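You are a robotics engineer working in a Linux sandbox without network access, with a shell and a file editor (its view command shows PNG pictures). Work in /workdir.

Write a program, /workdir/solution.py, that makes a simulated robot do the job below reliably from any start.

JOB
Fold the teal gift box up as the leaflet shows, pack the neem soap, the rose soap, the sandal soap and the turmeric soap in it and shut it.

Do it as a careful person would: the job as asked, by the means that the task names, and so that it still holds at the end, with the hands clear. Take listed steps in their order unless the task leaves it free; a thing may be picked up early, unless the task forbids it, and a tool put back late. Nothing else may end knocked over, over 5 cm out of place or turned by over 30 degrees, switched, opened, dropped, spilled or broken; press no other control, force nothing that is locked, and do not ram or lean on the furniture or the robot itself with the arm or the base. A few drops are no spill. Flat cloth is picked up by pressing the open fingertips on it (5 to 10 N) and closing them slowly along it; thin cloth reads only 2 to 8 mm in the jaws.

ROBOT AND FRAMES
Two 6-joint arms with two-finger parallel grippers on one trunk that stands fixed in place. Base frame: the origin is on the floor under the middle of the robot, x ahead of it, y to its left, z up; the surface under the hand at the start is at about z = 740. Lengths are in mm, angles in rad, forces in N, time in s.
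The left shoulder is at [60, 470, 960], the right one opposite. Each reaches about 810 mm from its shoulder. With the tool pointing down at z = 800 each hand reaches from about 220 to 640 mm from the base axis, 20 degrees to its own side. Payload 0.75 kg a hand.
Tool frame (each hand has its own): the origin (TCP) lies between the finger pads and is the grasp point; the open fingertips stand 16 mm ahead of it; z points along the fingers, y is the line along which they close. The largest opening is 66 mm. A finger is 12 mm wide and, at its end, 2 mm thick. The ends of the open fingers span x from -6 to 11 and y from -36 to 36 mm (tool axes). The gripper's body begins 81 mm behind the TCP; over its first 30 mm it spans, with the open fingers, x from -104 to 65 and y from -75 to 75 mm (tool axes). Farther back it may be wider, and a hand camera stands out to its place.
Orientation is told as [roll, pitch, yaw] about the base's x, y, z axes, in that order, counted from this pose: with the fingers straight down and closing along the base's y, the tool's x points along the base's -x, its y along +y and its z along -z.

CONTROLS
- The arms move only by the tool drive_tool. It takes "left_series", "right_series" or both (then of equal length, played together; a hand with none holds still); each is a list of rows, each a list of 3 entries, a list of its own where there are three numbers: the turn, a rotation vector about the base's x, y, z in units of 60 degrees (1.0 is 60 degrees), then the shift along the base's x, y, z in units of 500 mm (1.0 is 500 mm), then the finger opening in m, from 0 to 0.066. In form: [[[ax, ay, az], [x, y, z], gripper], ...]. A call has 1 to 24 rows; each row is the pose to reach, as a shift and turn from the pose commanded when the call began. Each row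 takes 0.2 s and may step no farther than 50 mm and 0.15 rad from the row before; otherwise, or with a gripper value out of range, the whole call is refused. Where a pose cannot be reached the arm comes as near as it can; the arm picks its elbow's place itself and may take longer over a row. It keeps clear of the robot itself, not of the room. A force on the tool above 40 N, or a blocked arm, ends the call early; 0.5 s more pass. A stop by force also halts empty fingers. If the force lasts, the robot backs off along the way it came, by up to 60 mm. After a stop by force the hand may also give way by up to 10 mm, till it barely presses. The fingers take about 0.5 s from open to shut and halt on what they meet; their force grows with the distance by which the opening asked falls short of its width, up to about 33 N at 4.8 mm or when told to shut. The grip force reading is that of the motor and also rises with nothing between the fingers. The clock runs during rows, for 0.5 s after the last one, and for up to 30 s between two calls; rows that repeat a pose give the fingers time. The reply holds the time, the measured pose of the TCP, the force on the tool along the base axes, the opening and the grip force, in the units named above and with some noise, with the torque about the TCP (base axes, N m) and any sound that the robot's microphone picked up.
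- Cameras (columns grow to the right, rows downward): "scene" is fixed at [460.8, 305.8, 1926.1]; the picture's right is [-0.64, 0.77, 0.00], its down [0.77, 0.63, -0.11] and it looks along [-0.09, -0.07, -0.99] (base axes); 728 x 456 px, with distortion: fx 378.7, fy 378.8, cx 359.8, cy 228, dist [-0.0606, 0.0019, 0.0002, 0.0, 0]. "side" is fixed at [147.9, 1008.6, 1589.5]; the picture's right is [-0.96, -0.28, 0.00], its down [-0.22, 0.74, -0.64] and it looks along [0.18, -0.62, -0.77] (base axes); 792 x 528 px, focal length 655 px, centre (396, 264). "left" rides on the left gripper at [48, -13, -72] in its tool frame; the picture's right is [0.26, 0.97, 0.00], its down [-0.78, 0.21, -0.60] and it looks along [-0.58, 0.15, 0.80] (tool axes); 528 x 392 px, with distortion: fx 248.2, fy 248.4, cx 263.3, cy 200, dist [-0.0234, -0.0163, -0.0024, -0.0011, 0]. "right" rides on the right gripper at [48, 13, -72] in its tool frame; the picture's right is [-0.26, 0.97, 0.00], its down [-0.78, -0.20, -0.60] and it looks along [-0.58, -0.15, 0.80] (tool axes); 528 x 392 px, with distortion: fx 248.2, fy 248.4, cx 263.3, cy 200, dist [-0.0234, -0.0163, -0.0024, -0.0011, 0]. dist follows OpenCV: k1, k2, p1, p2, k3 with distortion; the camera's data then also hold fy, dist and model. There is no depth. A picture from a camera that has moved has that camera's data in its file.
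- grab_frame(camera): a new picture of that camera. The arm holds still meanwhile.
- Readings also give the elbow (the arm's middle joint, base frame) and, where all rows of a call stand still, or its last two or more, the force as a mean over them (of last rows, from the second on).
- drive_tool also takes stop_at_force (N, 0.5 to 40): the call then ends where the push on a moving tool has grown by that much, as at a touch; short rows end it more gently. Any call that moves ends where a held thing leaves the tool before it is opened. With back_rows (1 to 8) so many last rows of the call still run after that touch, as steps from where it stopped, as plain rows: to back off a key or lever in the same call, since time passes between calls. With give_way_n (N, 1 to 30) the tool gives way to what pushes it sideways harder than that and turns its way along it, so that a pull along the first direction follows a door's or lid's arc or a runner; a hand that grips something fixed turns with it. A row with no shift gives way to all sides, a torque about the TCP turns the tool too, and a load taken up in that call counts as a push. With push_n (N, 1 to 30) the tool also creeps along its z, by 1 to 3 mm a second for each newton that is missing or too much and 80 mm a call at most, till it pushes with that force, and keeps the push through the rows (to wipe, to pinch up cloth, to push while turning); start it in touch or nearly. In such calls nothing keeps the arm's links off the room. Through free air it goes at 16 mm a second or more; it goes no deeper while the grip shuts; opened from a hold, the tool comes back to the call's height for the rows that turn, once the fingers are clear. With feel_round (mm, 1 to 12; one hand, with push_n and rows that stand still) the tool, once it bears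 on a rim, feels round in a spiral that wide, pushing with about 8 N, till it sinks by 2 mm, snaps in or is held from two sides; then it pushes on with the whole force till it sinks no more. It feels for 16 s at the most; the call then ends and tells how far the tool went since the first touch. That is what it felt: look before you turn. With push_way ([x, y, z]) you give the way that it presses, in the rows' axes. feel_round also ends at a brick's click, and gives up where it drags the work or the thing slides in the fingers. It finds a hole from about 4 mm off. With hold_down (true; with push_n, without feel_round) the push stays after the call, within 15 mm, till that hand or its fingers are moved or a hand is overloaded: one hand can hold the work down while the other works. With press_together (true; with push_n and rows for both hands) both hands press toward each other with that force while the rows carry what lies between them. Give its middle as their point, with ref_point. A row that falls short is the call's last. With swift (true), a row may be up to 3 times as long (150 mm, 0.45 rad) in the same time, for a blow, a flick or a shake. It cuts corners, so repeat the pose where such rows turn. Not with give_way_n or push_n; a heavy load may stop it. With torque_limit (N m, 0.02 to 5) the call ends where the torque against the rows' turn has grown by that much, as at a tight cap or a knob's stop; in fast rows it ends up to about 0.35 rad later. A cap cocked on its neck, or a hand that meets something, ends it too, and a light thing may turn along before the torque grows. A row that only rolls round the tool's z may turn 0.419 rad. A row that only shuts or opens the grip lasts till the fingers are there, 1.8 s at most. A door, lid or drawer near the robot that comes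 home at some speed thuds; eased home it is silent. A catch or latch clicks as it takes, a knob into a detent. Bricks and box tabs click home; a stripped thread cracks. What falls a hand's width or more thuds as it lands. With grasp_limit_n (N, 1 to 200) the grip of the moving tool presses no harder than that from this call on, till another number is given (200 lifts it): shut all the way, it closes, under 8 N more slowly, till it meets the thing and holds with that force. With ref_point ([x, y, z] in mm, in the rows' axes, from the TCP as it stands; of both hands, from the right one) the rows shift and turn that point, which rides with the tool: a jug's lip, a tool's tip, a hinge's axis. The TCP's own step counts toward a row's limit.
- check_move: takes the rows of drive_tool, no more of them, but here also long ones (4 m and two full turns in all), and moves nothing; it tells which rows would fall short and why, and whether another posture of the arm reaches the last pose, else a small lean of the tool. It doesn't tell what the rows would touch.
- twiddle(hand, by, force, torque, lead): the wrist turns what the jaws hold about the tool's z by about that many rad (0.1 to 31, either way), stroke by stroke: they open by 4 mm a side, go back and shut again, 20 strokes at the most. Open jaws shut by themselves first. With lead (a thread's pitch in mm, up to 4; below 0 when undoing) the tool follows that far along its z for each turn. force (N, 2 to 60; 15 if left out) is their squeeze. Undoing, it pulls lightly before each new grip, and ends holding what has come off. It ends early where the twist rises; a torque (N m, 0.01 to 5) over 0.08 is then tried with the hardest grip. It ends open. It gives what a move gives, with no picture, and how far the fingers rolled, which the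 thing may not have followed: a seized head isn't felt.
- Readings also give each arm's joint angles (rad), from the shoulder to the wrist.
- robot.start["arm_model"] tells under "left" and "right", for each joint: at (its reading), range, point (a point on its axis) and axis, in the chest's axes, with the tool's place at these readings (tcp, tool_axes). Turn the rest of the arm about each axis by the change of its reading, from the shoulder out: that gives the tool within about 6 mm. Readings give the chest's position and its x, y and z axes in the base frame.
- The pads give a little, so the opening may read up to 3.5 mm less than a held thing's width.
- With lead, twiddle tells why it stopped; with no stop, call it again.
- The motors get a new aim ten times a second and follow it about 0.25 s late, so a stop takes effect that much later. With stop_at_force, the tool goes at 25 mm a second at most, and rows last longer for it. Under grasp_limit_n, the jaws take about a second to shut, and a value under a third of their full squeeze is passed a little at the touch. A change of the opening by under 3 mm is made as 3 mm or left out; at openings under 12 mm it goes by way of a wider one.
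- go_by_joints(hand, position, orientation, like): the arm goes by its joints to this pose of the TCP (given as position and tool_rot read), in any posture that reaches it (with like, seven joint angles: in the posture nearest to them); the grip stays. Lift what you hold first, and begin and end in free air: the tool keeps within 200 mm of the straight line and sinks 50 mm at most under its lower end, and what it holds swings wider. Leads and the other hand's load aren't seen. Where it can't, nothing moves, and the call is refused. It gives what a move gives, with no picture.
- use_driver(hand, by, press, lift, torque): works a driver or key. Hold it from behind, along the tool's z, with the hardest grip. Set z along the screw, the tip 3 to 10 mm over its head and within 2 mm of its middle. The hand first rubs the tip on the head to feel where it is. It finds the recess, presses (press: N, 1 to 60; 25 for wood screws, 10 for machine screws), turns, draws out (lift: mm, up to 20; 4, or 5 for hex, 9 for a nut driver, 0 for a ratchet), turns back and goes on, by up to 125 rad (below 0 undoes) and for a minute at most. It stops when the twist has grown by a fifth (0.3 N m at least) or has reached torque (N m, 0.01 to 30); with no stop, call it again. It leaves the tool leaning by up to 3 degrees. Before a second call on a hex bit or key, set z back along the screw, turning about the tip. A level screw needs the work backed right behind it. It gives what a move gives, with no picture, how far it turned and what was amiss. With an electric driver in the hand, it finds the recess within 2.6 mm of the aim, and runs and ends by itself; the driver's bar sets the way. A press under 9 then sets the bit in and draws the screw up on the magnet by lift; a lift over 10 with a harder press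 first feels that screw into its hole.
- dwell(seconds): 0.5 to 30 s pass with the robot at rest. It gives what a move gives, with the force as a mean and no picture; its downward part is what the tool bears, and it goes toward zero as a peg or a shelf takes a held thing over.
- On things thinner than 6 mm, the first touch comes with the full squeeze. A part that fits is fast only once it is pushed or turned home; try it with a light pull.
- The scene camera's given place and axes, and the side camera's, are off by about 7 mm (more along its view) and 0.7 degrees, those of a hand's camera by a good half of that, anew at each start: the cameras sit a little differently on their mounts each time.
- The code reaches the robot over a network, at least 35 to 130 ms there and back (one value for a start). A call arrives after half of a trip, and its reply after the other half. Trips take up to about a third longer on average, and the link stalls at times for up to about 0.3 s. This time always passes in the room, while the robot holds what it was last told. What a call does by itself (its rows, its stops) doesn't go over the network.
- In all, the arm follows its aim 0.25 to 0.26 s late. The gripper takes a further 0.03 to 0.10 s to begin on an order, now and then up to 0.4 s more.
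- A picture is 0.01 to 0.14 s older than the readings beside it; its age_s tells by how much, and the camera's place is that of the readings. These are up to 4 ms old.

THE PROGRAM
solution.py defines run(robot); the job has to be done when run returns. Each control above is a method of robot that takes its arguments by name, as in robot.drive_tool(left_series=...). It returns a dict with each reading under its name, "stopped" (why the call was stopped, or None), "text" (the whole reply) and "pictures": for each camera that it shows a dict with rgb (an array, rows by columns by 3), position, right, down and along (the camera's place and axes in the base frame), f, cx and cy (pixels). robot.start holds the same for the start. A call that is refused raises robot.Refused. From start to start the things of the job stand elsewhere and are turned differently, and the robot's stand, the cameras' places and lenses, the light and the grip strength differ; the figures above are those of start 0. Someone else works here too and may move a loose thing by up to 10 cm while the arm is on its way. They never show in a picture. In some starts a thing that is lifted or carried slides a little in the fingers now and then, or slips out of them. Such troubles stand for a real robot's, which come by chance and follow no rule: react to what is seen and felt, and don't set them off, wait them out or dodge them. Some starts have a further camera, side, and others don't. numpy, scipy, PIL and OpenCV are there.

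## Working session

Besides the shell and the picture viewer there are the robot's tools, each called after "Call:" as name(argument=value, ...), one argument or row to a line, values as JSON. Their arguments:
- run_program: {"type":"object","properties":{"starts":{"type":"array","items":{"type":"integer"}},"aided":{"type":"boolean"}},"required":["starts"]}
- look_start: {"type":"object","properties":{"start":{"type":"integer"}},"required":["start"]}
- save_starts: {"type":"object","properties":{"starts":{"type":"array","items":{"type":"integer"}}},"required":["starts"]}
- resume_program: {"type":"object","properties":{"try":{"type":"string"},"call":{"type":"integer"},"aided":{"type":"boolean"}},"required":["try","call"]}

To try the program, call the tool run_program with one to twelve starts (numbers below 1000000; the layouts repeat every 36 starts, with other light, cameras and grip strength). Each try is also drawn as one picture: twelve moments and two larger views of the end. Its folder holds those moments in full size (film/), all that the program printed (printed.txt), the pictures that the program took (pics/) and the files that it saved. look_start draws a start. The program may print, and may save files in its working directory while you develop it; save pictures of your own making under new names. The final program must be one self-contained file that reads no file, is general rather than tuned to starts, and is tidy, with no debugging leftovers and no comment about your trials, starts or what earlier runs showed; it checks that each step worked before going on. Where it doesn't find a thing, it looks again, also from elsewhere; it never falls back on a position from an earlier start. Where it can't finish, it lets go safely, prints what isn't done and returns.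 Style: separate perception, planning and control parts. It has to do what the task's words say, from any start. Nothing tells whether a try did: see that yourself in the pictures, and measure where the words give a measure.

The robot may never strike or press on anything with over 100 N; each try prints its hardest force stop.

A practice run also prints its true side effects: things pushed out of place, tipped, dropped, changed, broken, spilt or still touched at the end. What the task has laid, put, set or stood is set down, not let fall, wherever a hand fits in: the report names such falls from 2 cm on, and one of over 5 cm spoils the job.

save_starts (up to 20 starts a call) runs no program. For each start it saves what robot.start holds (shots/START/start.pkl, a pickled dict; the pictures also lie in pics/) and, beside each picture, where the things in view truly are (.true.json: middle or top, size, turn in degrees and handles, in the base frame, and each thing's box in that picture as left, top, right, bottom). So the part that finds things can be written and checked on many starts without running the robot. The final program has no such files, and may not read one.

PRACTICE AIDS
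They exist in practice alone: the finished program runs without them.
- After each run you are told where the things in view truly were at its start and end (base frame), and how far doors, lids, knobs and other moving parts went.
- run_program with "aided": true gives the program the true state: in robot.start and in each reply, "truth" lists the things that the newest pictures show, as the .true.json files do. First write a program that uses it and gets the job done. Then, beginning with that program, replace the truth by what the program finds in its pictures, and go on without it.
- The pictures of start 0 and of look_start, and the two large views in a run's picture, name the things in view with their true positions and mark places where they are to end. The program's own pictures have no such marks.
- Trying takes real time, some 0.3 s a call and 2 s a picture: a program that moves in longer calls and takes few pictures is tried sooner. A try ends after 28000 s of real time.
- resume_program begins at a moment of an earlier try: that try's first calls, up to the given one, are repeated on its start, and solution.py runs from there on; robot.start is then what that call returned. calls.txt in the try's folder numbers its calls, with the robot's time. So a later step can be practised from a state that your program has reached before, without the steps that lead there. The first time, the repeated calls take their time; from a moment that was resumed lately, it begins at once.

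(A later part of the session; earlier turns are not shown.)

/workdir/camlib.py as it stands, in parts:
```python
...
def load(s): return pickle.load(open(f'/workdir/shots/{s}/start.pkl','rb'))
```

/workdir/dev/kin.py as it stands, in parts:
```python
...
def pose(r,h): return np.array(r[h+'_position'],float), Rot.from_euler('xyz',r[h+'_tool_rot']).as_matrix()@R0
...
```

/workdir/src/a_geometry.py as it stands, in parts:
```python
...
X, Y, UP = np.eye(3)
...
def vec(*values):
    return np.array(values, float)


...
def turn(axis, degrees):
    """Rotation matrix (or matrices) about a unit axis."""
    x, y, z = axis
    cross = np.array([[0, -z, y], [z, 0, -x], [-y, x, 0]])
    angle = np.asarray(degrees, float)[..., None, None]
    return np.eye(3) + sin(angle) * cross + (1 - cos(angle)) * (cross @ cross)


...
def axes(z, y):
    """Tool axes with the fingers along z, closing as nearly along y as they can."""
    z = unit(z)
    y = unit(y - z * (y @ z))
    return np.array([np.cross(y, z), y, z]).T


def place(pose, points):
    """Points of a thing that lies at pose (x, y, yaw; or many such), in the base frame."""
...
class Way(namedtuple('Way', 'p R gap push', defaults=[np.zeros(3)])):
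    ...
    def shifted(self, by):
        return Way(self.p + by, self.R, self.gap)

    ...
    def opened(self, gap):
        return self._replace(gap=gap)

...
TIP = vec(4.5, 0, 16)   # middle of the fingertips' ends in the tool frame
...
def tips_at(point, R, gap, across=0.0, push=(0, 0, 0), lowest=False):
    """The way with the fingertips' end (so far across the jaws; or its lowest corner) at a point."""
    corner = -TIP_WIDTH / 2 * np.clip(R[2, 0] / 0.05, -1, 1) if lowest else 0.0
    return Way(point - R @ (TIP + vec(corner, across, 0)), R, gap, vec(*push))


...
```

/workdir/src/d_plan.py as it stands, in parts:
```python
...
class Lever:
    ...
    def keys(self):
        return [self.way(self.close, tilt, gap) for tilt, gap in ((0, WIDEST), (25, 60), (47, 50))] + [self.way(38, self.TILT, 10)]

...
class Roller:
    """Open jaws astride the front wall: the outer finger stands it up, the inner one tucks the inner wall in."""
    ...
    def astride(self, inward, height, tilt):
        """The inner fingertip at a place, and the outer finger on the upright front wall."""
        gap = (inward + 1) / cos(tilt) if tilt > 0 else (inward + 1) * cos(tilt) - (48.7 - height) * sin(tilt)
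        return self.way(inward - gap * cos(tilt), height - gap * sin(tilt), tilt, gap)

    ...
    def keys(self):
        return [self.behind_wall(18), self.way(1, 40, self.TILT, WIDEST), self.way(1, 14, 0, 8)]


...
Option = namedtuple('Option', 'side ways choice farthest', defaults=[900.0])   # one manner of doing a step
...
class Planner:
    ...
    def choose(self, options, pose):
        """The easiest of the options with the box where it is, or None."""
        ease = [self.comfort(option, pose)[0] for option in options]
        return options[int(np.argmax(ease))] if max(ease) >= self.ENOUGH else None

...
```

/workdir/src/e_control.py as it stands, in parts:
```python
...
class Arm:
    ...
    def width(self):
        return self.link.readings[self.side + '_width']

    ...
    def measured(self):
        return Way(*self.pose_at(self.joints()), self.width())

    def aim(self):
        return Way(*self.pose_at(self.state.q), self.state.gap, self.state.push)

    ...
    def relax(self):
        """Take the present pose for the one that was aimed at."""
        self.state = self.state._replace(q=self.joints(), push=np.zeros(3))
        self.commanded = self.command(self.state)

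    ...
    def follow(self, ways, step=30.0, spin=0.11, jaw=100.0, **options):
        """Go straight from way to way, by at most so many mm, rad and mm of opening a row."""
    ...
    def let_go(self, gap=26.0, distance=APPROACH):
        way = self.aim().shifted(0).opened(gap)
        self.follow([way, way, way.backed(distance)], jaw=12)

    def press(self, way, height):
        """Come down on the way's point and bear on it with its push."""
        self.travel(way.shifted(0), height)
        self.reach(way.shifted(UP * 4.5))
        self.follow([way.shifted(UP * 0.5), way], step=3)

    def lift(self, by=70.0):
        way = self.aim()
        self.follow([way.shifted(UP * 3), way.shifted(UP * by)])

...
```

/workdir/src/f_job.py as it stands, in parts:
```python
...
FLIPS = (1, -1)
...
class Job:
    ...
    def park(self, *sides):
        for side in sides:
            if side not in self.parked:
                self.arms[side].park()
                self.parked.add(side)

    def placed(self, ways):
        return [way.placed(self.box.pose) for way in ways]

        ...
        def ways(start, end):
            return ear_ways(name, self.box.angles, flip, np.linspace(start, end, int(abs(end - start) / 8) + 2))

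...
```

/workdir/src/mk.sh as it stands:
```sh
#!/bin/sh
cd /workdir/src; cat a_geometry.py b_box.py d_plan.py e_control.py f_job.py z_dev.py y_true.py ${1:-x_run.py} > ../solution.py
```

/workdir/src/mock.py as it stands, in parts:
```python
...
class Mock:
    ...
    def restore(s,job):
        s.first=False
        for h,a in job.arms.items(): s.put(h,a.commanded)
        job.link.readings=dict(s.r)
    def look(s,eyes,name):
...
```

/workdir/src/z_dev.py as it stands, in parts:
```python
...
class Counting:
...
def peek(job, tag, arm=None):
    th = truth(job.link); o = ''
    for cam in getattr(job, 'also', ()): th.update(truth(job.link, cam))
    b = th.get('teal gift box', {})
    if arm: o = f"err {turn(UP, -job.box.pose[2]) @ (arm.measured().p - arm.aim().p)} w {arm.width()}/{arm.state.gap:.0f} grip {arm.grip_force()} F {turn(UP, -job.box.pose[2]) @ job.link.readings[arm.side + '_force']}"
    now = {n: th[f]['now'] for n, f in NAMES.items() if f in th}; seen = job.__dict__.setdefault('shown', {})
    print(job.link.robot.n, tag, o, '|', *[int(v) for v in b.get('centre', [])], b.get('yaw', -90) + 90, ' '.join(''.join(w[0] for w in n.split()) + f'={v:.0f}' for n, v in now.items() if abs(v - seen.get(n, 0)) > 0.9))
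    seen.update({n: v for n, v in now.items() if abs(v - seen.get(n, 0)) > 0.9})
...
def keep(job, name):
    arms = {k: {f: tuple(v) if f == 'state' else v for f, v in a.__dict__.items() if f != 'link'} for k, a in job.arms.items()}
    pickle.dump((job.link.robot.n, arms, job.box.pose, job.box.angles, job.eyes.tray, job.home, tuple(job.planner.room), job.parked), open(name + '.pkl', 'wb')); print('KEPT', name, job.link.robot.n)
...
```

Call:
resume_program(
  try="042_start9",
  call=194,
  aided=true,
)

```text
start 9: the program ran to its end; ended at 552 s after 102 calls; force stops 0; side effects: soap dish was pushed out of place; gift box is still touched; picture: runs/048_start9/film.png
truly, at the start (base frame, mm): teal gift box middle [342.0, 49.0, 741.0], turned -95.0 degrees; neem soap middle [480.0, -239.0, 754.0], turned -100.0 degrees; teal gift box inside top [344.0, 49.0, 743.0], turned -95.0 degrees; rose soap middle [399.0, -220.0, 754.0], turned -105.0 degrees; sandal soap middle [457.0, -340.0, 754.0], turned -107.0 degrees; turmeric soap middle [375.0, -321.0, 754.0], turned -101.0 degrees; teal gift box back wall middle [433.0, 41.0, 741.0], turned to 0.0 degrees (shut 90.0, open 0.0); guest soap tray middle [428.0, -280.0, 747.0], turned 167.0 degrees; teal gift box right side middle [331.0, -76.0, 741.0], turned to 0.0 degrees (shut 90.0, open 0.0); teal gift box front wall middle [252.0, 56.0, 741.0], turned to -0.0 degrees (shut 90.0, open 0.0); teal gift box right back ear middle [421.0, -84.0, 741.0], turned to 0.0 degrees (shut 90.0, open 0.0); teal gift box wall top middle [224.0, 59.0, 741.0], turned to -0.0 degrees (shut 90.0, open 0.0); teal gift box right front ear middle [239.0, -68.0, 741.0], turned to -0.0 degrees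 (shut 90.0, open 0.0); teal gift box left side middle [353.0, 174.0, 741.0], turned to -0.0 degrees (shut 90.0, open 0.0); teal gift box inner wall middle [198.0, 61.0, 741.0], turned to 0.0 degrees (shut 90.0, open 0.0); teal gift box lid middle [518.0, 34.0, 741.0], turned to 0.0 degrees (shut 90.0, open 0.0)
truly, at the end (base frame, mm): teal gift box middle [324.0, -40.0, 741.0], turned 12.0 degrees; neem soap middle [519.0, -335.0, 754.0], turned -101.0 degrees; teal gift box inside top [324.0, -38.0, 743.0], turned 12.0 degrees; rose soap middle [437.0, -316.0, 754.0], turned -106.0 degrees; sandal soap middle [495.0, -437.0, 754.0], turned -108.0 degrees; turmeric soap middle [413.0, -417.0, 754.0], turned -102.0 degrees; teal gift box back wall middle [306.0, 49.0, 741.0], turned to 0.0 degrees (shut 90.0, open 0.0); teal gift box inner wall middle [340.0, -112.0, 799.0], turned to 36.0 degrees (shut 90.0, open 0.0); teal gift box wall top middle [344.0, -133.0, 783.0], turned to 59.1 degrees (shut 90.0, open 0.0); teal gift box right back ear middle [384.0, 40.0, 766.0], turned to 85.7 degrees (shut 90.0, open 0.0); teal gift box front wall middle [341.0, -120.0, 761.0], turned to 52.1 degrees (shut 90.0, open 0.0); teal gift box left back ear middle [238.0, 9.0, 765.0], turned to 84.3 degrees (shut 90.0, open 0.0); teal gift box right front ear middle [409.0, -88.0, 766.0], turned to 86.3 degrees (shut 90.0, open 0.0); teal gift box left front ear middle [267.0, -118.0, 765.0], turned to 87.5 degrees (shut 90.0, open 0.0); teal gift box lid middle [288.0, 133.0, 742.0], turned to 0.0 degrees (shut 90.0, open 0.0); teal gift box right side middle [424.0, -19.0, 766.0], turned to 88.6 degrees (shut 90.0, open 0.0)
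truly, parts that move: teal gift box back wall turns from 90 (shut) to 0 (open) degrees: 0 at the start, -0.4 to 1.8 on the way, 0 at the end; teal gift box right side turns from 90 (shut) to 0 (open) degrees: 0 at the start, 0 to 90.6 on the way, 88.6 at the end; teal gift box front wall turns from 90 (shut) to 0 (open) degrees: -0 at the start, -0.6 to 90.6 on the way, 52.1 at the end; teal gift box right back ear turns from 90 (shut) to 0 (open) degrees: 0 at the start, 0 to 86 on the way, 85.7 at the end; teal gift box wall top turns from 90 (shut) to 0 (open) degrees: -0 at the start, -0.1 to 103.7 on the way, 59.1 at the end; teal gift box right front ear turns from 90 (shut) to 0 (open) degrees: -0 at the start, -0 to 94.4 on the way, 86.3 at the end; teal gift box left side turns from 90 (shut) to 0 (open) degrees: -0 at the start, -0 to 89.4 on the way, 88.5 at the end; teal gift box inner wall turns from 90 (shut) to 0 (open) degrees: 0 at the start, 0 to 67.1 on the way, 36 at the end
inner wall 0.0 [394.   2. 118.]
carried right [330. -70. 100.] [331. -66. 101.]
  closed 6.0
212   tilted err [  3.   8. -12.] w 19.4/20 grip 0.1 F [-2.  1.  4.] | 329 -61 742 100.0 wt=7 ls=89 lfe=85 lbe=84 rs=87 rfe=84 rbe=86
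inner wall 6.2 [331. -51. 100.]
  closed 9.0
224   tilted err [-4. -1. -3.] w 49.0/20 grip 9.6 F [-16.   8.  26.] | 330 -46 742 100.0 wt=40 iw=15
inner wall 19.9 [323. -45. 101.]
234   bent  | 324 -45 742 101.0 wt=61 iw=16
inner wall 36.4 [324. -44. 101.]
244   bent  | 324 -43 742 101.0 wt=104 iw=14
inner wall 63.9 [323. -39. 101.]
262 raised  | 323 -40 741 102.0 fw=21 wt=58 iw=6
KEPT raised 262
268 standing err [-3.  1. -5.] w 66.1/66 grip 0.3 F [ 1. -6. -3.] | 323 -40 741 102.0 fw=90 lfe=90 rs=86 rfe=93
271 tuck err [-1.  1. -1.] w 49.0/50 grip 0.6 F [-11.  13.   4.] | 323 -40 741 102.0 wt=73 iw=7 lfe=92 rs=87 rfe=94
274 tuck err [-1.  1.  1.] w 46.0/47 grip 0.5 F [-15.  15.   4.] | 323 -40 741 102.0 wt=92 iw=12 rs=90
277 tuck err [2. 0. 8.] w 41.0/40 grip 2.0 F [ 2. -2. 12.] | 323 -40 741 102.0 wt=99 iw=25 rfe=93
281 tuck err [ 3. -2.  7.] w 28.9/29 grip 3.0 F [-14.  15.   3.] | 324 -40 742 102.0 iw=50 lfe=90 rfe=90
KEPT tucked 281
284 pinched err [ 6. -3. 10.] w 21.7/0 grip 30.9 F [ 15. -15.  -2.] | 325 -39 742 102.0 wt=96 iw=61
287 rock -5 err [ 4. -3.  9.] w 19.0/0 grip 29.4 F [ 11. -12.  -1.] | 325 -39 741 102.0 fw=89 iw=64
290 rock 0 err [ 3. -3. 11.] w 17.5/0 grip 25.6 F [  9. -10.   1.] | 325 -39 741 102.0 wt=94 iw=67
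293 rock 5 err [ 2. -3. 12.] w 16.7/0 grip 22.6 F [  9. -10.   3.] | 325 -39 741 102.0 
296 free err [ -1.   1. -10.] w 29.6/30 grip 0.1 F [ 0.  1. -9.] | 324 -40 741 102.0 fw=52 wt=59 iw=36 lfe=88 rs=89 rfe=86
```

```bash
cd /workdir/src && cat > x_run.py <<'E'
def run(robot):
    job = Job(Counting(robot))
    restore(job, '048_start9/tucked'); job.also = ['left']
    roller = job.planner.choose([Option('right', Roller(flip).keys(), Roller(flip)) for flip in FLIPS], job.box.pose).choice
    arm = job.arms['right']; P = job.placed
    arm.follow(P([roller.astride(24, 3, -10)._replace(push=-6 * UP)]), step=3, grasp_limit_n=200); peek(job, 'deep', arm)
    arm.relax()
    here = arm.aim(); out = turn(UP, job.box.pose[2]) @ -X
    arm.follow([here.shifted(out * 4).opened(0)] * 3); peek(job, 'pinched', arm)
    for k in range(3):
        w = arm.width()
        if w < 11: break
        arm.relax(); here = arm.aim()
        arm.follow([here.opened(w + 3.5)] * 2); peek(job, 'eased', arm)
        arm.follow([here.shifted(out * 2).opened(0)] * 3); peek(job, 'pinched', arm)
    arm.relax()
    arm.let_go(30, 60); peek(job, 'free', arm)
E
sh mk.sh && python3 mock.py 9 2>&1 | tail -2 | cut -c1-100
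```

```text
290 free err [3. 2. 4.] w 30.0/30 grip 0.0 F [-0. -1. -0.] | 0 
mock ok 9 3 calls 4 s
```

Call:
resume_program(
  try="048_start9",
  call=281,
  aided=true,
)

```text
start 9: the program ran to its end; ended at 550 s after 9 calls; force stops 0; side effects: soap dish was pushed out of place; gift box is still touched; picture: runs/049_start9/film.png
truly, at the start (base frame, mm): teal gift box middle [342.0, 49.0, 741.0], turned -95.0 degrees; neem soap middle [480.0, -239.0, 754.0], turned -100.0 degrees; teal gift box inside top [344.0, 49.0, 743.0], turned -95.0 degrees; rose soap middle [399.0, -220.0, 754.0], turned -105.0 degrees; sandal soap middle [457.0, -340.0, 754.0], turned -107.0 degrees; turmeric soap middle [375.0, -321.0, 754.0], turned -101.0 degrees; teal gift box back wall middle [433.0, 41.0, 741.0], turned to 0.0 degrees (shut 90.0, open 0.0); guest soap tray middle [428.0, -280.0, 747.0], turned 167.0 degrees; teal gift box right side middle [331.0, -76.0, 741.0], turned to 0.0 degrees (shut 90.0, open 0.0); teal gift box front wall middle [252.0, 56.0, 741.0], turned to -0.0 degrees (shut 90.0, open 0.0); teal gift box right back ear middle [421.0, -84.0, 741.0], turned to 0.0 degrees (shut 90.0, open 0.0); teal gift box wall top middle [224.0, 59.0, 741.0], turned to -0.0 degrees (shut 90.0, open 0.0); teal gift box right front ear middle [239.0, -68.0, 741.0], turned to -0.0 degrees (shut 90.0, open 0.0); teal gift box left side middle [353.0, 174.0, 741.0], turned to -0.0 degrees (shut 90.0, open 0.0); teal gift box inner wall middle [198.0, 61.0, 741.0], turned to 0.0 degrees (shut 90.0, open 0.0); teal gift box lid middle [518.0, 34.0, 741.0], turned to 0.0 degrees (shut 90.0, open 0.0)
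truly, at the end (base frame, mm): teal gift box middle [325.0, -39.0, 742.0], turned 12.0 degrees; neem soap middle [519.0, -335.0, 754.0], turned -101.0 degrees; teal gift box inside top [325.0, -37.0, 743.0], turned 12.0 degrees; rose soap middle [437.0, -316.0, 754.0], turned -106.0 degrees; sandal soap middle [495.0, -437.0, 754.0], turned -108.0 degrees; turmeric soap middle [413.0, -417.0, 754.0], turned -102.0 degrees; teal gift box wall top middle [339.0, -101.0, 791.0], turned to 69.8 degrees (shut 90.0, open 0.0); teal gift box back wall middle [306.0, 50.0, 742.0], turned to -0.0 degrees (shut 90.0, open 0.0); teal gift box inner wall middle [338.0, -97.0, 768.0], turned to 108.4 degrees (shut 90.0, open 0.0); teal gift box front wall middle [339.0, -104.0, 766.0], turned to 89.7 degrees (shut 90.0, open 0.0); teal gift box right back ear middle [384.0, 40.0, 765.0], turned to 85.7 degrees (shut 90.0, open 0.0); teal gift box left back ear middle [239.0, 10.0, 765.0], turned to 84.3 degrees (shut 90.0, open 0.0); teal gift box right front ear middle [409.0, -86.0, 765.0], turned to 89.6 degrees (shut 90.0, open 0.0); teal gift box left front ear middle [268.0, -116.0, 765.0], turned to 89.6 degrees (shut 90.0, open 0.0); teal gift box right side middle [424.0, -18.0, 766.0], turned to 90.4 degrees (shut 90.0, open 0.0); teal gift box lid middle [288.0, 133.0, 742.0], turned to -0.0 degrees (shut 90.0, open 0.0)
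truly, parts that move: teal gift box back wall turns from 90 (shut) to 0 (open) degrees: 0 at the start, -0.4 to 1.8 on the way, -0 at the end; teal gift box right side turns from 90 (shut) to 0 (open) degrees: 0 at the start, 0 to 90.6 on the way, 90.4 at the end; teal gift box front wall turns from 90 (shut) to 0 (open) degrees: -0 at the start, -0.6 to 90.6 on the way, 89.7 at the end; teal gift box right back ear turns from 90 (shut) to 0 (open) degrees: 0 at the start, 0 to 86 on the way, 85.7 at the end; teal gift box wall top turns from 90 (shut) to 0 (open) degrees: -0 at the start, -0.1 to 103.7 on the way, 69.8 at the end; teal gift box right front ear turns from 90 (shut) to 0 (open) degrees: -0 at the start, -0 to 94.4 on the way, 89.6 at the end; teal gift box left side turns from 90 (shut) to 0 (open) degrees: -0 at the start, -0 to 89.4 on the way, 88.5 at the end; teal gift box inner wall turns from 90 (shut) to 0 (open) degrees: 0 at the start, 0 to 109.8 on the way, 108.4 at the end
284 deep err [ 5. -3.  4.] w 33.8/33 grip 6.4 F [-5.  5.  6.] | 324 -40 742 102.0 fw=90 wt=98 iw=53 lfe=90 lbe=84 rs=90 rfe=90 rbe=86
287 pinched err [-7. -1.  2.] w 10.6/0 grip 26.7 F [-2. -4.  2.] | 325 -39 742 102.0 wt=70 iw=110
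290 free err [  2.   6. -12.] w 30.4/30 grip 0.0 F [ -2.   2. -10.] | 325 -39 742 102.0 iw=108
```

```bash
cd /workdir && ls runs/049_start9/pics | grep png | tr '\n' ' '; sed -n 1,60p dev/flatfit.py | cut -c1-220; cat camlib.py | head -40
```

```text
329_left.png 331_scene.png 332_left.png 334_scene.png 335_left.png 337_scene.png 338_left.png import sys; sys.path.insert(0,'..')
from kin import *
from camlib import project
import cv2,pickle
from scipy.optimize import least_squares
from scipy.ndimage import map_coordinates
HALF=[(-167,0),(-167,39),(-170.2,41),(-170.2,71),(-167,73),(-167,96.5),(-122,99.3),(-122,104.5),(-122,138),(-104,148),(-64,148),(-64,149.7),(63,149.7),(63,148),(100,148),(118,138),(118,104.5),(120.5,99),(125,112.5),(140,
def teal(rgb):
    f=rgb.astype(np.float32); s=f.sum(2)+30
    return ((f[...,1]+f[...,2])/2-f[...,0])/s, f.mean(2)
def samples(half,step=5):
    P=np.array(half+[(u,-v) for u,v in half[::-1]],float); pts=[];ns=[]
    for a,b in zip(P,np.roll(P,-1,0)):
        L=np.linalg.norm(b-a)
        if L<8: continue
        n=int(L/step); t=(b-a)/L
        for k in range(n): pts.append(a+(b-a)*(k+.5)/n); ns.append([-t[1],t[0]])
    return np.array(pts),np.array(ns)
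def moved(cam,x):
    R=Rot.from_rotvec(x[3:]/1000).as_matrix(); c=dict(cam); c['position']=np.array(cam['position'])+x[:3]
    for k in('right','down','along'): c[k]=R@np.array(cam[k])
    return c
def fit(cam,c,yaw,half=HALF,x=None):
    T,V=teal(cam['rgb']); pts,ns=samples(half); Rz=rz(yaw)
    W=np.c_[pts,np.zeros(len(pts))]@Rz.T+[c[0],c[1],0]; N=np.c_[ns,np.zeros(len(pts))]@Rz.T
    face=((np.array(cam['position'])-W)*N).sum(1)>0
    W[:,2]=np.where(face,740.3,742.8)
    x=np.zeros(6) if x is None else x
    for rng in [30,22,14,8,5,3,3]:
        cm=moved(cam,x); uv=project(cm,W); n=project(cm,W+N*0.5)-uv
        t=project(cm,W+np.cross(N,[0,0,1])*0.5)-uv; t/=np.linalg.norm(t,axis=1)[:,None]
        n2=np.c_[-t[:,1],t[:,0]]; n2*=np.sign((n2*n).sum(1))[:,None]
        s=np.arange(-rng-3,rng+3.1,0.5); Q=uv[:,None]+s[None,:,None]*n2[:,None]
        pr=map_coordinates(T,[Q[...,1],Q[...,0]],order=1,cval=np.nan); pv=map_coordinates(V,[Q[...,1],Q[...,0]],order=1,cval=0)
        g=np.nan_to_num(pr[:,4:-8]-pr[:,8:-4]); g*=(pr[:,:-12]>0.09)&(pr[:,12:]<-0.02)&(pv[:,12:]>70)
        k=g.argmax(1); i=np.arange(len(k)); ok=g[i,k]>0.08
        lo=pr[i,k+12]; hi=pr[i,k]; fr=np.array([np.clip((pr[j,k[j]:k[j]+13]-lo[j])/(hi[j]-lo[j]+1e-9),0,1).sum() for j in i])
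        d=s[k]+(fr-0.5)*0.5; tg=uv+d[:,None]*n2
        if ok.sum()<30: return None
        f=lambda y: np.r_[((project(moved(cam,y),W[ok])-tg[ok])*n2[ok]).sum(1),y[:3]/50,y[3:]/300]
        r=least_squares(f,x,loss='cauchy',f_scale=max(0.4,rng/6)); x=r.x
    g=np.abs(r.fun[:-6])<0.8
    return x,np.median(np.abs(r.fun[:-6])),ok.sum(),(W[ok][g],tg[ok][g],n2[ok][g])
def boxpose(truth):
    th={t['name']:t for t in truth}; b=th['teal gift box']; return np.array(b['centre'],float),np.radians(b['yaw']+90)
if __name__=='__main__':
    us=np.arange(290,-190,-0.33); vs=np.arange(160,-160,-0.33); U,Vv=np.meshgrid(us,vs,indexing='ij'); acc=0;wt=0
    for run in ['004_start9','004_start10']:
        D=pickle.load(open(f'../runs/{run}/log.pkl','rb')); c,yaw=boxpose(D['truth'])
        for e in D['log']:
            if 'pic' not in e: continue
            o=fit(e['pic'],c,yaw)
            if o is None or o[1]>1.0 or o[2]<90: continue
            cm=moved(e['pic'],o[0]); W=np.stack([U,Vv,np.zeros_like(U)],-1)@rz(yaw).T+[c[0],c[1],742.5]
            uv=project(cm,W).astype(np.float32); im=cv2.remap(cm['rgb'],uv[...,0],uv[...,1],cv2.INTER_CUBIC).astype(np.float32)
            ok=cv2.erode((cm['rgb'].max(2)>75).astype(np.uint8),np.ones((1,1))); ok=cv2.morphologyEx(ok,cv2.MORPH_CLOSE,np.ones((7,7))); ok=cv2.erode(ok,np.ones((9,9)))
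            d=np.linalg.norm(W-cm['position'],axis=-1); dep=(W-cm['position'])@cm['along']
            w=cv2.remap(ok,uv[...,0],uv[...,1],cv2.INTER_NEAREST)*(dep>0.55*d)*(200/d)**6*((cm['position'][2]-742)/d)**4
            acc=acc+im*w[...,None]; wt=wt+w
    im=(acc/(wt[...,None]+1e-9)).clip(0,255).astype(np.uint8); np.save('mosaic.npy',im)
import numpy as np, cv2, json, pickle
def project(cam,P):
    P=np.asarray(P,float); d=P-np.asarray(cam['position'],float)
    z=d@np.asarray(cam['along']); x=(d@np.asarray(cam['right']))/z; y=(d@np.asarray(cam['down']))/z
    k=cam.get('dist')
    if k is not None:
        k1,k2,p1,p2,k3=k; r2=x*x+y*y; g=1+k1*r2+k2*r2*r2+k3*r2**3
        x,y=x*g+2*p1*x*y+p2*(r2+2*x*x), y*g+p1*(r2+2*y*y)+2*p2*x*y
    return np.stack([cam['f']*x+cam['cx'],cam.get('fy',cam['f'])*y+cam['cy']],-1)
def topview(cam,x0,x1,y0,y1,z,res=1.0):
    xs=np.arange(x1,x0,-res); ys=np.arange(y1,y0,-res)
    X,Y=np.meshgrid(xs,ys,indexing='ij')
    uv=project(cam,np.stack([X,Y,np.full_like(X,z)],-1)).astype(np.float32)
    return cv2.remap(cam['rgb'],uv[...,0],uv[...,1],cv2.INTER_CUBIC)
def load(s): return pickle.load(open(f'/workdir/shots/{s}/start.pkl','rb'))
```

```bash
cd /workdir && python3 - <<'E'
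import numpy as np,cv2
im=np.load('dev/mosaic.npy'); print(im.shape)
r=lambda u:int(round((290-u)/0.33)); c=lambda v:int(round((160-v)/0.33))
crop=im[r(-40):r(-180),c(110):c(20)]
big=cv2.resize(crop,None,fx=2,fy=2,interpolation=cv2.INTER_CUBIC)[...,::-1].copy()
for u in (-50,-60,-66.5,-115.2,-121.7,-167,-170.2):
    y=int((r(u)-r(-40))*2); cv2.line(big,(0,y),(25,y),(0,0,255),1); cv2.putText(big,str(u),(28,y+4),0,0.4,(0,0,255),1)
b=cv2.imread('runs/049_start9/pics/338_left.png'); b=cv2.resize(b,None,fx=big.shape[0]/392,fy=big.shape[0]/392,interpolation=cv2.INTER_CUBIC)
cv2.imwrite('/tmp/v.png',np.hstack([big,b]))
f=im.astype(float); T=((f[...,1]+f[...,2])/2-f[...,0])/(f.sum(2)+30)
for v0,v1 in ((65,47),(-47,-65)):
    p=T[r(-52):r(-68),c(v0):c(v1)].mean(1); us=290-0.33*np.arange(r(-52),r(-68)); m=p<(p.max()+p.min())/2; print(us[m].min(),us[m].max())
    p=T[r(-160):r(-176),c(v0):c(v1)].mean(1); us=290-0.33*np.arange(r(-160),r(-176)); m=p>(p.max()+p.min())/2; print(us[m].min())
E
```

```text
(1455, 970, 3)
-63.10000000000002 -58.150000000000034
-170.02000000000004
-66.07 -61.120000000000005
-169.69
```

View /tmp/v.png

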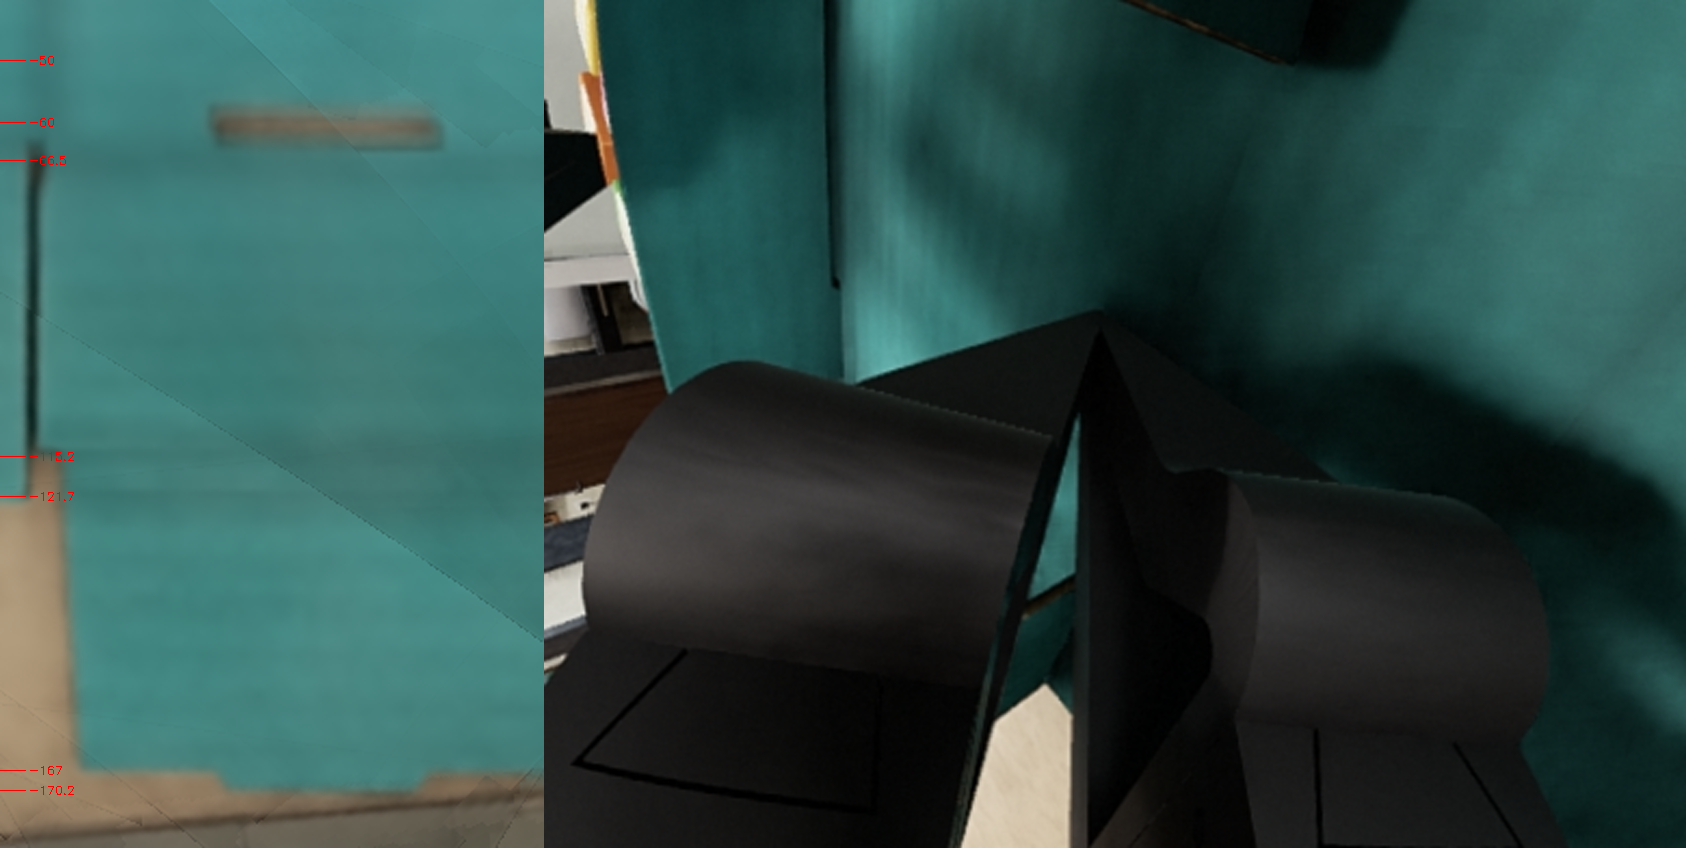

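```bash
cd /workdir/src && cat > x_run.py <<'E'
def run(robot):
    job = Job(Counting(robot))
    restore(job, '048_start9/tucked'); job.also = ['left']
    roller = job.planner.choose([Option('right', Roller(flip).keys(), Roller(flip)) for flip in FLIPS], job.box.pose).choice
    arm = job.arms['right']; P = job.placed
    arm.follow(P([roller.astride(24, 3, -10)._replace(push=-6 * UP)]), step=3, grasp_limit_n=200); peek(job, 'deep', arm)
    arm.relax()
    here = arm.aim(); out = turn(UP, job.box.pose[2]) @ -X
    arm.follow([here.shifted(out * 4).opened(0)] * 3); peek(job, 'pinched', arm)
    arm.relax()
    arm.let_go(30, 60); peek(job, 'free', arm); job.also = []
    job.arms['left'].lift(); job.park('left'); job.eyes.look()
    o = job.planner.choose([Option('right', [tips_at(vec(-60, 0, 53.5), axes(-UP, f * Y), 20, push=-10 * UP)], None) for f in FLIPS], job.box.pose)
    way = o.ways[0].placed(job.box.pose)
    arm.press(way, 90); peek(job, 'press 10', arm)
    for f in (16, 22, 28):
        arm.follow([way._replace(push=-f * UP)]); peek(job, f'press {f}', arm)
    arm.lift(); peek(job, 'lifted', arm); job.eyes.look(); keep(job, 'front')
E
sh mk.sh && python3 mock.py 9 2>&1 | tail -2 | cut -c1-100
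```

```text
KEPT front 305
mock ok 9 13 calls 20 s
```

Call:
resume_program(
  try="048_start9",
  call=281,
  aided=true,
)

```text
start 9: the program crashed; ended at 553 s after 11 calls; force stops 1, the hardest at 40 N; side effects: soap dish was pushed out of place; gift box is still touched; gift box left dust is still touched; gift box inner is still touched; picture: runs/050_start9/film.png
truly, at the start (base frame, mm): teal gift box middle [342.0, 49.0, 741.0], turned -95.0 degrees; neem soap middle [480.0, -239.0, 754.0], turned -100.0 degrees; teal gift box inside top [344.0, 49.0, 743.0], turned -95.0 degrees; rose soap middle [399.0, -220.0, 754.0], turned -105.0 degrees; sandal soap middle [457.0, -340.0, 754.0], turned -107.0 degrees; turmeric soap middle [375.0, -321.0, 754.0], turned -101.0 degrees; teal gift box back wall middle [433.0, 41.0, 741.0], turned to 0.0 degrees (shut 90.0, open 0.0); guest soap tray middle [428.0, -280.0, 747.0], turned 167.0 degrees; teal gift box right side middle [331.0, -76.0, 741.0], turned to 0.0 degrees (shut 90.0, open 0.0); teal gift box front wall middle [252.0, 56.0, 741.0], turned to -0.0 degrees (shut 90.0, open 0.0); teal gift box right back ear middle [421.0, -84.0, 741.0], turned to 0.0 degrees (shut 90.0, open 0.0); teal gift box wall top middle [224.0, 59.0, 741.0], turned to -0.0 degrees (shut 90.0, open 0.0); teal gift box right front ear middle [239.0, -68.0, 741.0], turned to -0.0 degrees (shut 90.0, open 0.0); teal gift box left side middle [353.0, 174.0, 741.0], turned to -0.0 degrees (shut 90.0, open 0.0); teal gift box inner wall middle [198.0, 61.0, 741.0], turned to 0.0 degrees (shut 90.0, open 0.0); teal gift box lid middle [518.0, 34.0, 741.0], turned to 0.0 degrees (shut 90.0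, open 0.0)
truly, at the end (base frame, mm): teal gift box middle [333.0, -41.0, 819.0], turned 11.0 degrees; neem soap middle [519.0, -335.0, 754.0], turned -101.0 degrees; teal gift box inside top [332.0, -40.0, 821.0], turned 11.0 degrees; rose soap middle [437.0, -316.0, 754.0], turned -106.0 degrees; sandal soap middle [495.0, -437.0, 754.0], turned -108.0 degrees; turmeric soap middle [413.0, -417.0, 754.0], turned -102.0 degrees; teal gift box inner wall middle [340.0, -104.0, 832.0], turned to 108.3 degrees (shut 90.0, open 0.0); teal gift box back wall middle [310.0, 46.0, 832.0], turned to -11.6 degrees (shut 90.0, open 0.0); teal gift box front wall middle [343.0, -110.0, 828.0], turned to 89.8 degrees (shut 90.0, open 0.0); teal gift box wall top middle [333.0, -114.0, 851.0], turned to 69.7 degrees (shut 90.0, open 0.0); teal gift box right back ear middle [374.0, 28.0, 883.0], turned to 85.6 degrees (shut 90.0, open 0.0); teal gift box left back ear middle [240.0, 1.0, 824.0], turned to 84.2 degrees (shut 90.0, open 0.0); teal gift box right side middle [416.0, -29.0, 881.0], turned to 90.4 degrees (shut 90.0, open 0.0); teal gift box left side middle [233.0, -66.0, 801.0], turned to 90.1 degrees (shut 90.0, open 0.0); teal gift box lid middle [295.0, 130.0, 827.0], turned to -5.6 degrees (shut 90.0, open 0.0); teal gift box right lid wing middle [398.0, 153.0, 873.0], turned to 0.4 degrees (shut 90.0, open 0.0)
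truly, parts that move: teal gift box back wall turns from 90 (shut) to 0 (open) degrees: 0 at the start, -11.6 to 0.3 on the way, -11.6 at the end; teal gift box right side turns from 90 (shut) to 0 (open) degrees: 0 at the start, 0 to 90.6 on the way, 90.4 at the end; teal gift box front wall turns from 90 (shut) to 0 (open) degrees: -0 at the start, -0 to 90.5 on the way, 89.8 at the end; teal gift box right back ear turns from 90 (shut) to 0 (open) degrees: 0 at the start, 0 to 85.7 on the way, 85.6 at the end; teal gift box wall top turns from 90 (shut) to 0 (open) degrees: -0 at the start, -0 to 97.7 on the way, 69.7 at the end; teal gift box right front ear turns from 90 (shut) to 0 (open) degrees: -0 at the start, -0 to -0 on the way, -0 at the end; teal gift box left side turns from 90 (shut) to 0 (open) degrees: -0 at the start, -0 to 90.2 on the way, 90.1 at the end; teal gift box inner wall turns from 90 (shut) to 0 (open) degrees: 0 at the start, 0 to 109.8 on the way, 108.3 at the end
284 deep err [ 5. -3.  4.] w 33.8/33 grip 6.0 F [-4.  5.  6.] | 324 -40 742 102.0 fw=90 wt=98 iw=53 ls=90 lbe=84 rs=90 rbe=86
287 pinched err [-7. -1.  1.] w 10.6/0 grip 27.3 F [-3. -4.  2.] | 325 -39 742 102.0 wt=70 iw=110
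290 free err [  2.   6. -12.] w 30.4/30 grip 0.1 F [-1.  0. -8.] | 325 -39 742 102.0 iw=108
  !! 292 stopped in row 4 (left hand): the force on the tool passed its limit at 40 N (the readings []
Traceback (most recent call last):
  File "solution.py", line 1106, in run
    job.arms['left'].lift(); job.park('left'); job.eyes.look()
                             ~~~~~~~~^^^^^^^^
  File "solution.py", line 730, in park
    self.arms[side].park()
    ~~~~~~~~~~~~~~~~~~~~^^
  File "solution.py", line 695, in park
    self.travel(Way(vec(250, s * 480, 1010), FINGERS_DOWN, self.state.gap), 200)
    ~~~~~~~~~~~^^^^^^^^^^^^^^^^^^^^^^^^^^^^^^^^^^^^^^^^^^^^^^^^^^^^^^^^^^^^^^^^^
  File "solution.py", line 673, in travel
    self.play([(q, self.state.gap, np.zeros(3)) for q in rise[1:]]
    ~~~~~~~~~^^^^^^^^^^^^^^^^^^^^^^^^^^^^^^^^^^^^^^^^^^^^^^^^^^^^^
  File "solution.py", line 614, in play
    raise Blocked(reply['stopped'] or 'out of reach')
<run_path>.Blocked: stopped in row 4 (left hand): the force on the tool passed its limit at 40 N (the readings are from after the stop); the commanded pose is now the measured one
```

```bash
cd /workdir/runs/050_start9 && ls film | tail -5; python3 - <<'E'
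import cv2
a=cv2.imread('film.png'); print(a.shape); h=a.shape[0]; cv2.imwrite('/tmp/v.png',a[int(h*0.55):])
E
```

```text
07_550s.png
08_550s.png
09_550s.png
10_553s.png
11_553s.png
(1000, 1280, 3)
```

View /tmp/v.png

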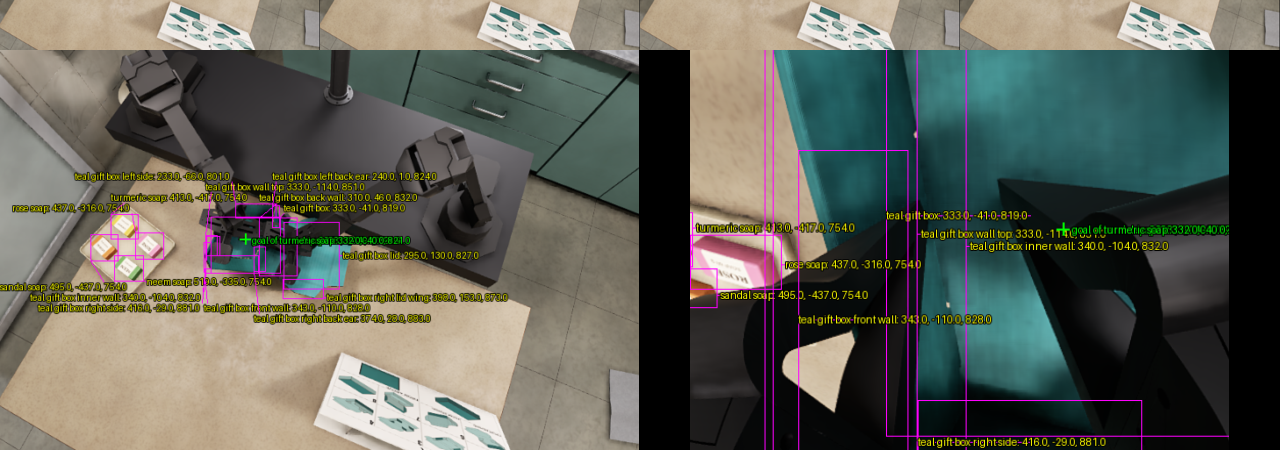

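```bash
cd /workdir/runs/050_start9 && tail -4 calls.txt; python3 - <<'E'
import cv2,numpy as np
o=[]
for f in ('09_550s','10_553s'):
    a=cv2.imread(f'film/{f}.png'); print(a.shape); h,w=a.shape[:2]
    o.append(cv2.resize(a[int(h*.22):int(h*.68),int(w*.24):int(w*.62)],None,fx=3.2,fy=3.2,interpolation=cv2.INTER_CUBIC))
cv2.imwrite('/tmp/v.png',np.hstack(o))
E
```

```text
289 549.9 s grab_frame
290 550.0 s grab_frame
291 551.8 s drive_tool
292 553.0 s drive_tool
(400, 640, 3)
(400, 640, 3)
```

View /tmp/v.png

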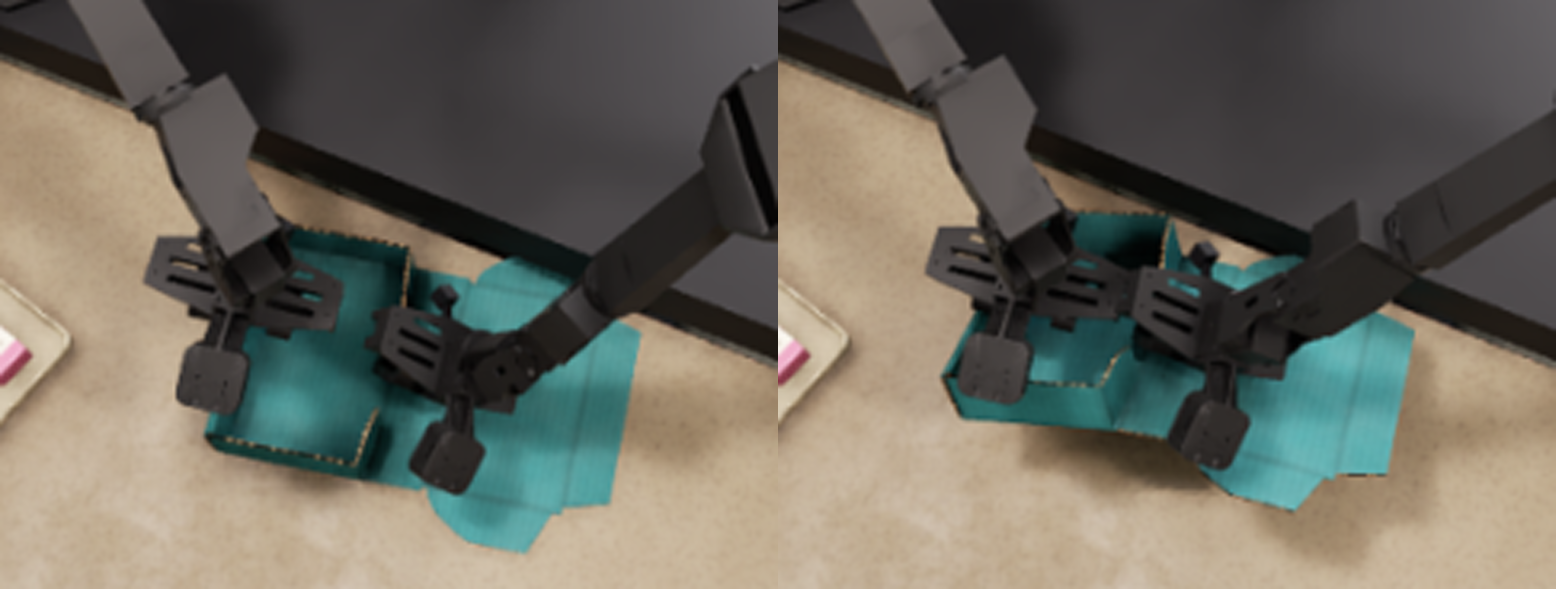

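```bash
cd /workdir/src && cat > x_run.py <<'E'
def run(robot):
    job = Job(Counting(robot))
    restore(job, '048_start9/tucked'); job.also = ['left']
    roller = job.planner.choose([Option('right', Roller(flip).keys(), Roller(flip)) for flip in FLIPS], job.box.pose).choice
    arm = job.arms['right']; P = job.placed; L = job.arms['left']
    arm.follow(P([roller.astride(24, 3, -10)._replace(push=-6 * UP)]), step=3, grasp_limit_n=200)
    arm.relax()
    here = arm.aim(); out = turn(UP, job.box.pose[2]) @ -X
    arm.follow([here.shifted(out * 4).opened(0)] * 3)
    arm.relax()
    arm.let_go(30, 80); job.park('right'); peek(job, 'free', L)
    m = L.measured(); print('tip', turn(UP, -job.box.pose[2]) @ (m.p + m.R @ TIP - place(job.box.pose, np.zeros(3))) * 10)
    w = L.aim()
    for dz in (3, 10, 20):
        L.follow([w.shifted(UP * dz)]); peek(job, f'up {dz}', L)
    L.follow([w.shifted(UP * 20).opened(20)] * 2); peek(job, 'opened', L)
    L.follow([w.shifted(UP * 60).opened(20)]); peek(job, 'up', L)
    job.also = []; job.park('left'); job.eyes.look()
    o = job.planner.choose([Option('right', [tips_at(vec(-60, 0, 53.5), axes(-UP, f * Y), 20, push=-10 * UP)], None) for f in FLIPS], job.box.pose)
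    way = o.ways[0].placed(job.box.pose); job.parked.discard('right')
    arm.press(way, 90); peek(job, 'press 10', arm)
    for f in (16, 22, 28):
        arm.follow([way._replace(push=-f * UP)]); peek(job, f'press {f}', arm)
    arm.lift(); peek(job, 'lifted', arm); job.eyes.look(); keep(job, 'front')
E
sh mk.sh && python3 mock.py 9 2>&1 | tail -2 | cut -c1-100
```

```text
KEPT front 316
mock ok 9 18 calls 28 s
```

Call:
resume_program(
  try="048_start9",
  call=281,
  aided=true,
)

```text
start 9: the program ran to its end; ended at 576 s after 37 calls; force stops 0; side effects: soap dish was pushed out of place; picture: runs/051_start9/film.png
truly, at the start (base frame, mm): teal gift box middle [342.0, 49.0, 741.0], turned -95.0 degrees; neem soap middle [480.0, -239.0, 754.0], turned -100.0 degrees; teal gift box inside top [344.0, 49.0, 743.0], turned -95.0 degrees; rose soap middle [399.0, -220.0, 754.0], turned -105.0 degrees; sandal soap middle [457.0, -340.0, 754.0], turned -107.0 degrees; turmeric soap middle [375.0, -321.0, 754.0], turned -101.0 degrees; teal gift box back wall middle [433.0, 41.0, 741.0], turned to 0.0 degrees (shut 90.0, open 0.0); guest soap tray middle [428.0, -280.0, 747.0], turned 167.0 degrees; teal gift box right side middle [331.0, -76.0, 741.0], turned to 0.0 degrees (shut 90.0, open 0.0); teal gift box front wall middle [252.0, 56.0, 741.0], turned to -0.0 degrees (shut 90.0, open 0.0); teal gift box right back ear middle [421.0, -84.0, 741.0], turned to 0.0 degrees (shut 90.0, open 0.0); teal gift box wall top middle [224.0, 59.0, 741.0], turned to -0.0 degrees (shut 90.0, open 0.0); teal gift box right front ear middle [239.0, -68.0, 741.0], turned to -0.0 degrees (shut 90.0, open 0.0); teal gift box left side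 middle [353.0, 174.0, 741.0], turned to -0.0 degrees (shut 90.0, open 0.0); teal gift box inner wall middle [198.0, 61.0, 741.0], turned to 0.0 degrees (shut 90.0, open 0.0); teal gift box lid middle [518.0, 34.0, 741.0], turned to 0.0 degrees (shut 90.0, open 0.0)
truly, at the end (base frame, mm): teal gift box middle [324.0, -40.0, 742.0], turned 12.0 degrees; neem soap middle [519.0, -335.0, 754.0], turned -101.0 degrees; teal gift box inside top [323.0, -38.0, 743.0], turned 12.0 degrees; rose soap middle [437.0, -316.0, 754.0], turned -106.0 degrees; sandal soap middle [495.0, -437.0, 754.0], turned -108.0 degrees; turmeric soap middle [413.0, -417.0, 754.0], turned -102.0 degrees; teal gift box wall top middle [337.0, -102.0, 791.0], turned to 70.3 degrees (shut 90.0, open 0.0); teal gift box inner wall middle [336.0, -98.0, 768.0], turned to 107.3 degrees (shut 90.0, open 0.0); teal gift box front wall middle [338.0, -105.0, 766.0], turned to 89.7 degrees (shut 90.0, open 0.0); teal gift box left side middle [224.0, -61.0, 766.0], turned to 90.2 degrees (shut 90.0, open 0.0); teal gift box right side middle [423.0, -19.0, 766.0], turned to 90.4 degrees (shut 90.0, open 0.0); teal gift box left back ear middle [237.0, 9.0, 766.0], turned to 84.2 degrees (shut 90.0, open 0.0); teal gift box right back ear middle [383.0, 39.0, 765.0], turned to 85.6 degrees (shut 90.0, open 0.0); teal gift box back wall middle [305.0, 49.0, 742.0], turned to -0.2 degrees (shut 90.0, open 0.0); teal gift box lid middle [287.0, 132.0, 742.0], turned to 0.2 degrees (shut 90.0, open 0.0); teal gift box left lid wing middle [174.0, 111.0, 742.0], turned to 0.8 degrees (shut 90.0, open 0.0)
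truly, parts that move: teal gift box back wall turns from 90 (shut) to 0 (open) degrees: 0 at the start, -0.2 to 0.8 on the way, -0.2 at the end; teal gift box right side turns from 90 (shut) to 0 (open) degrees: 0 at the start, 0 to 90.6 on the way, 90.4 at the end; teal gift box front wall turns from 90 (shut) to 0 (open) degrees: -0 at the start, -0 to 90.5 on the way, 89.7 at the end; teal gift box right back ear turns from 90 (shut) to 0 (open) degrees: 0 at the start, 0 to 85.7 on the way, 85.6 at the end; teal gift box wall top turns from 90 (shut) to 0 (open) degrees: -0 at the start, -0 to 97.7 on the way, 70.3 at the end; teal gift box right front ear turns from 90 (shut) to 0 (open) degrees: -0 at the start, -0 to -0 on the way, -0 at the end; teal gift box left side turns from 90 (shut) to 0 (open) degrees: -0 at the start, -0 to 90.2 on the way, 90.2 at the end; teal gift box inner wall turns from 90 (shut) to 0 (open) degrees: 0 at the start, 0 to 109.9 on the way, 107.3 at the end
287 free err [-1. -1.  1.] w 0.0/0 grip 10.2 F [ 1. -1. -0.] | 324 -38 742 102.0 fw=90 wt=70 iw=108 ls=90 lbe=84 rs=90 rbe=86
tip [482. -18.  29.]
290 up 3 err [-10.  -4.  20.] w 0.0/0 grip 10.0 F [ 1. -0. -8.] | 324 -38 741 102.0 
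293 up 10 err [-13.  -4.  22.] w 0.0/0 grip 10.3 F [ -7.  -2. -10.] | 324 -38 741 102.0 
296 up 20 err [-13.  -3.  22.] w 0.0/0 grip 10.6 F [ -6.  -2. -10.] | 324 -38 741 102.0 
299 opened err [-13.  -4.  23.] w 20.1/20 grip 0.1 F [-9. -3. -8.] | 324 -38 741 102.0 
302 up err [-14.  -4.  23.] w 20.1/20 grip 0.1 F [-12.  -5.  -9.] | 324 -38 741 102.0 
309 press 10 err [-1.  1. -1.] w 19.8/20 grip 0.0 F [ 4. -4. 19.] | 324 -38 742 102.0 
311 press 16 err [-1.  1. -1.] w 19.8/20 grip 0.0 F [ 8. -8. 25.] | 324 -38 742 102.0 
313 press 22 err [-1.  1. -1.] w 19.8/20 grip 0.1 F [ 7. -7. 30.] | 324 -38 742 102.0 iw=107
315 press 28 err [-1.  1. -1.] w 19.8/20 grip 0.1 F [ 4. -4. 35.] | 324 -38 742 102.0 wt=71
317 lifted err [-3.  2. -6.] w 19.8/20 grip 0.0 F [-1.  2. -9.] | 324 -40 742 102.0 
KEPT front 318
```

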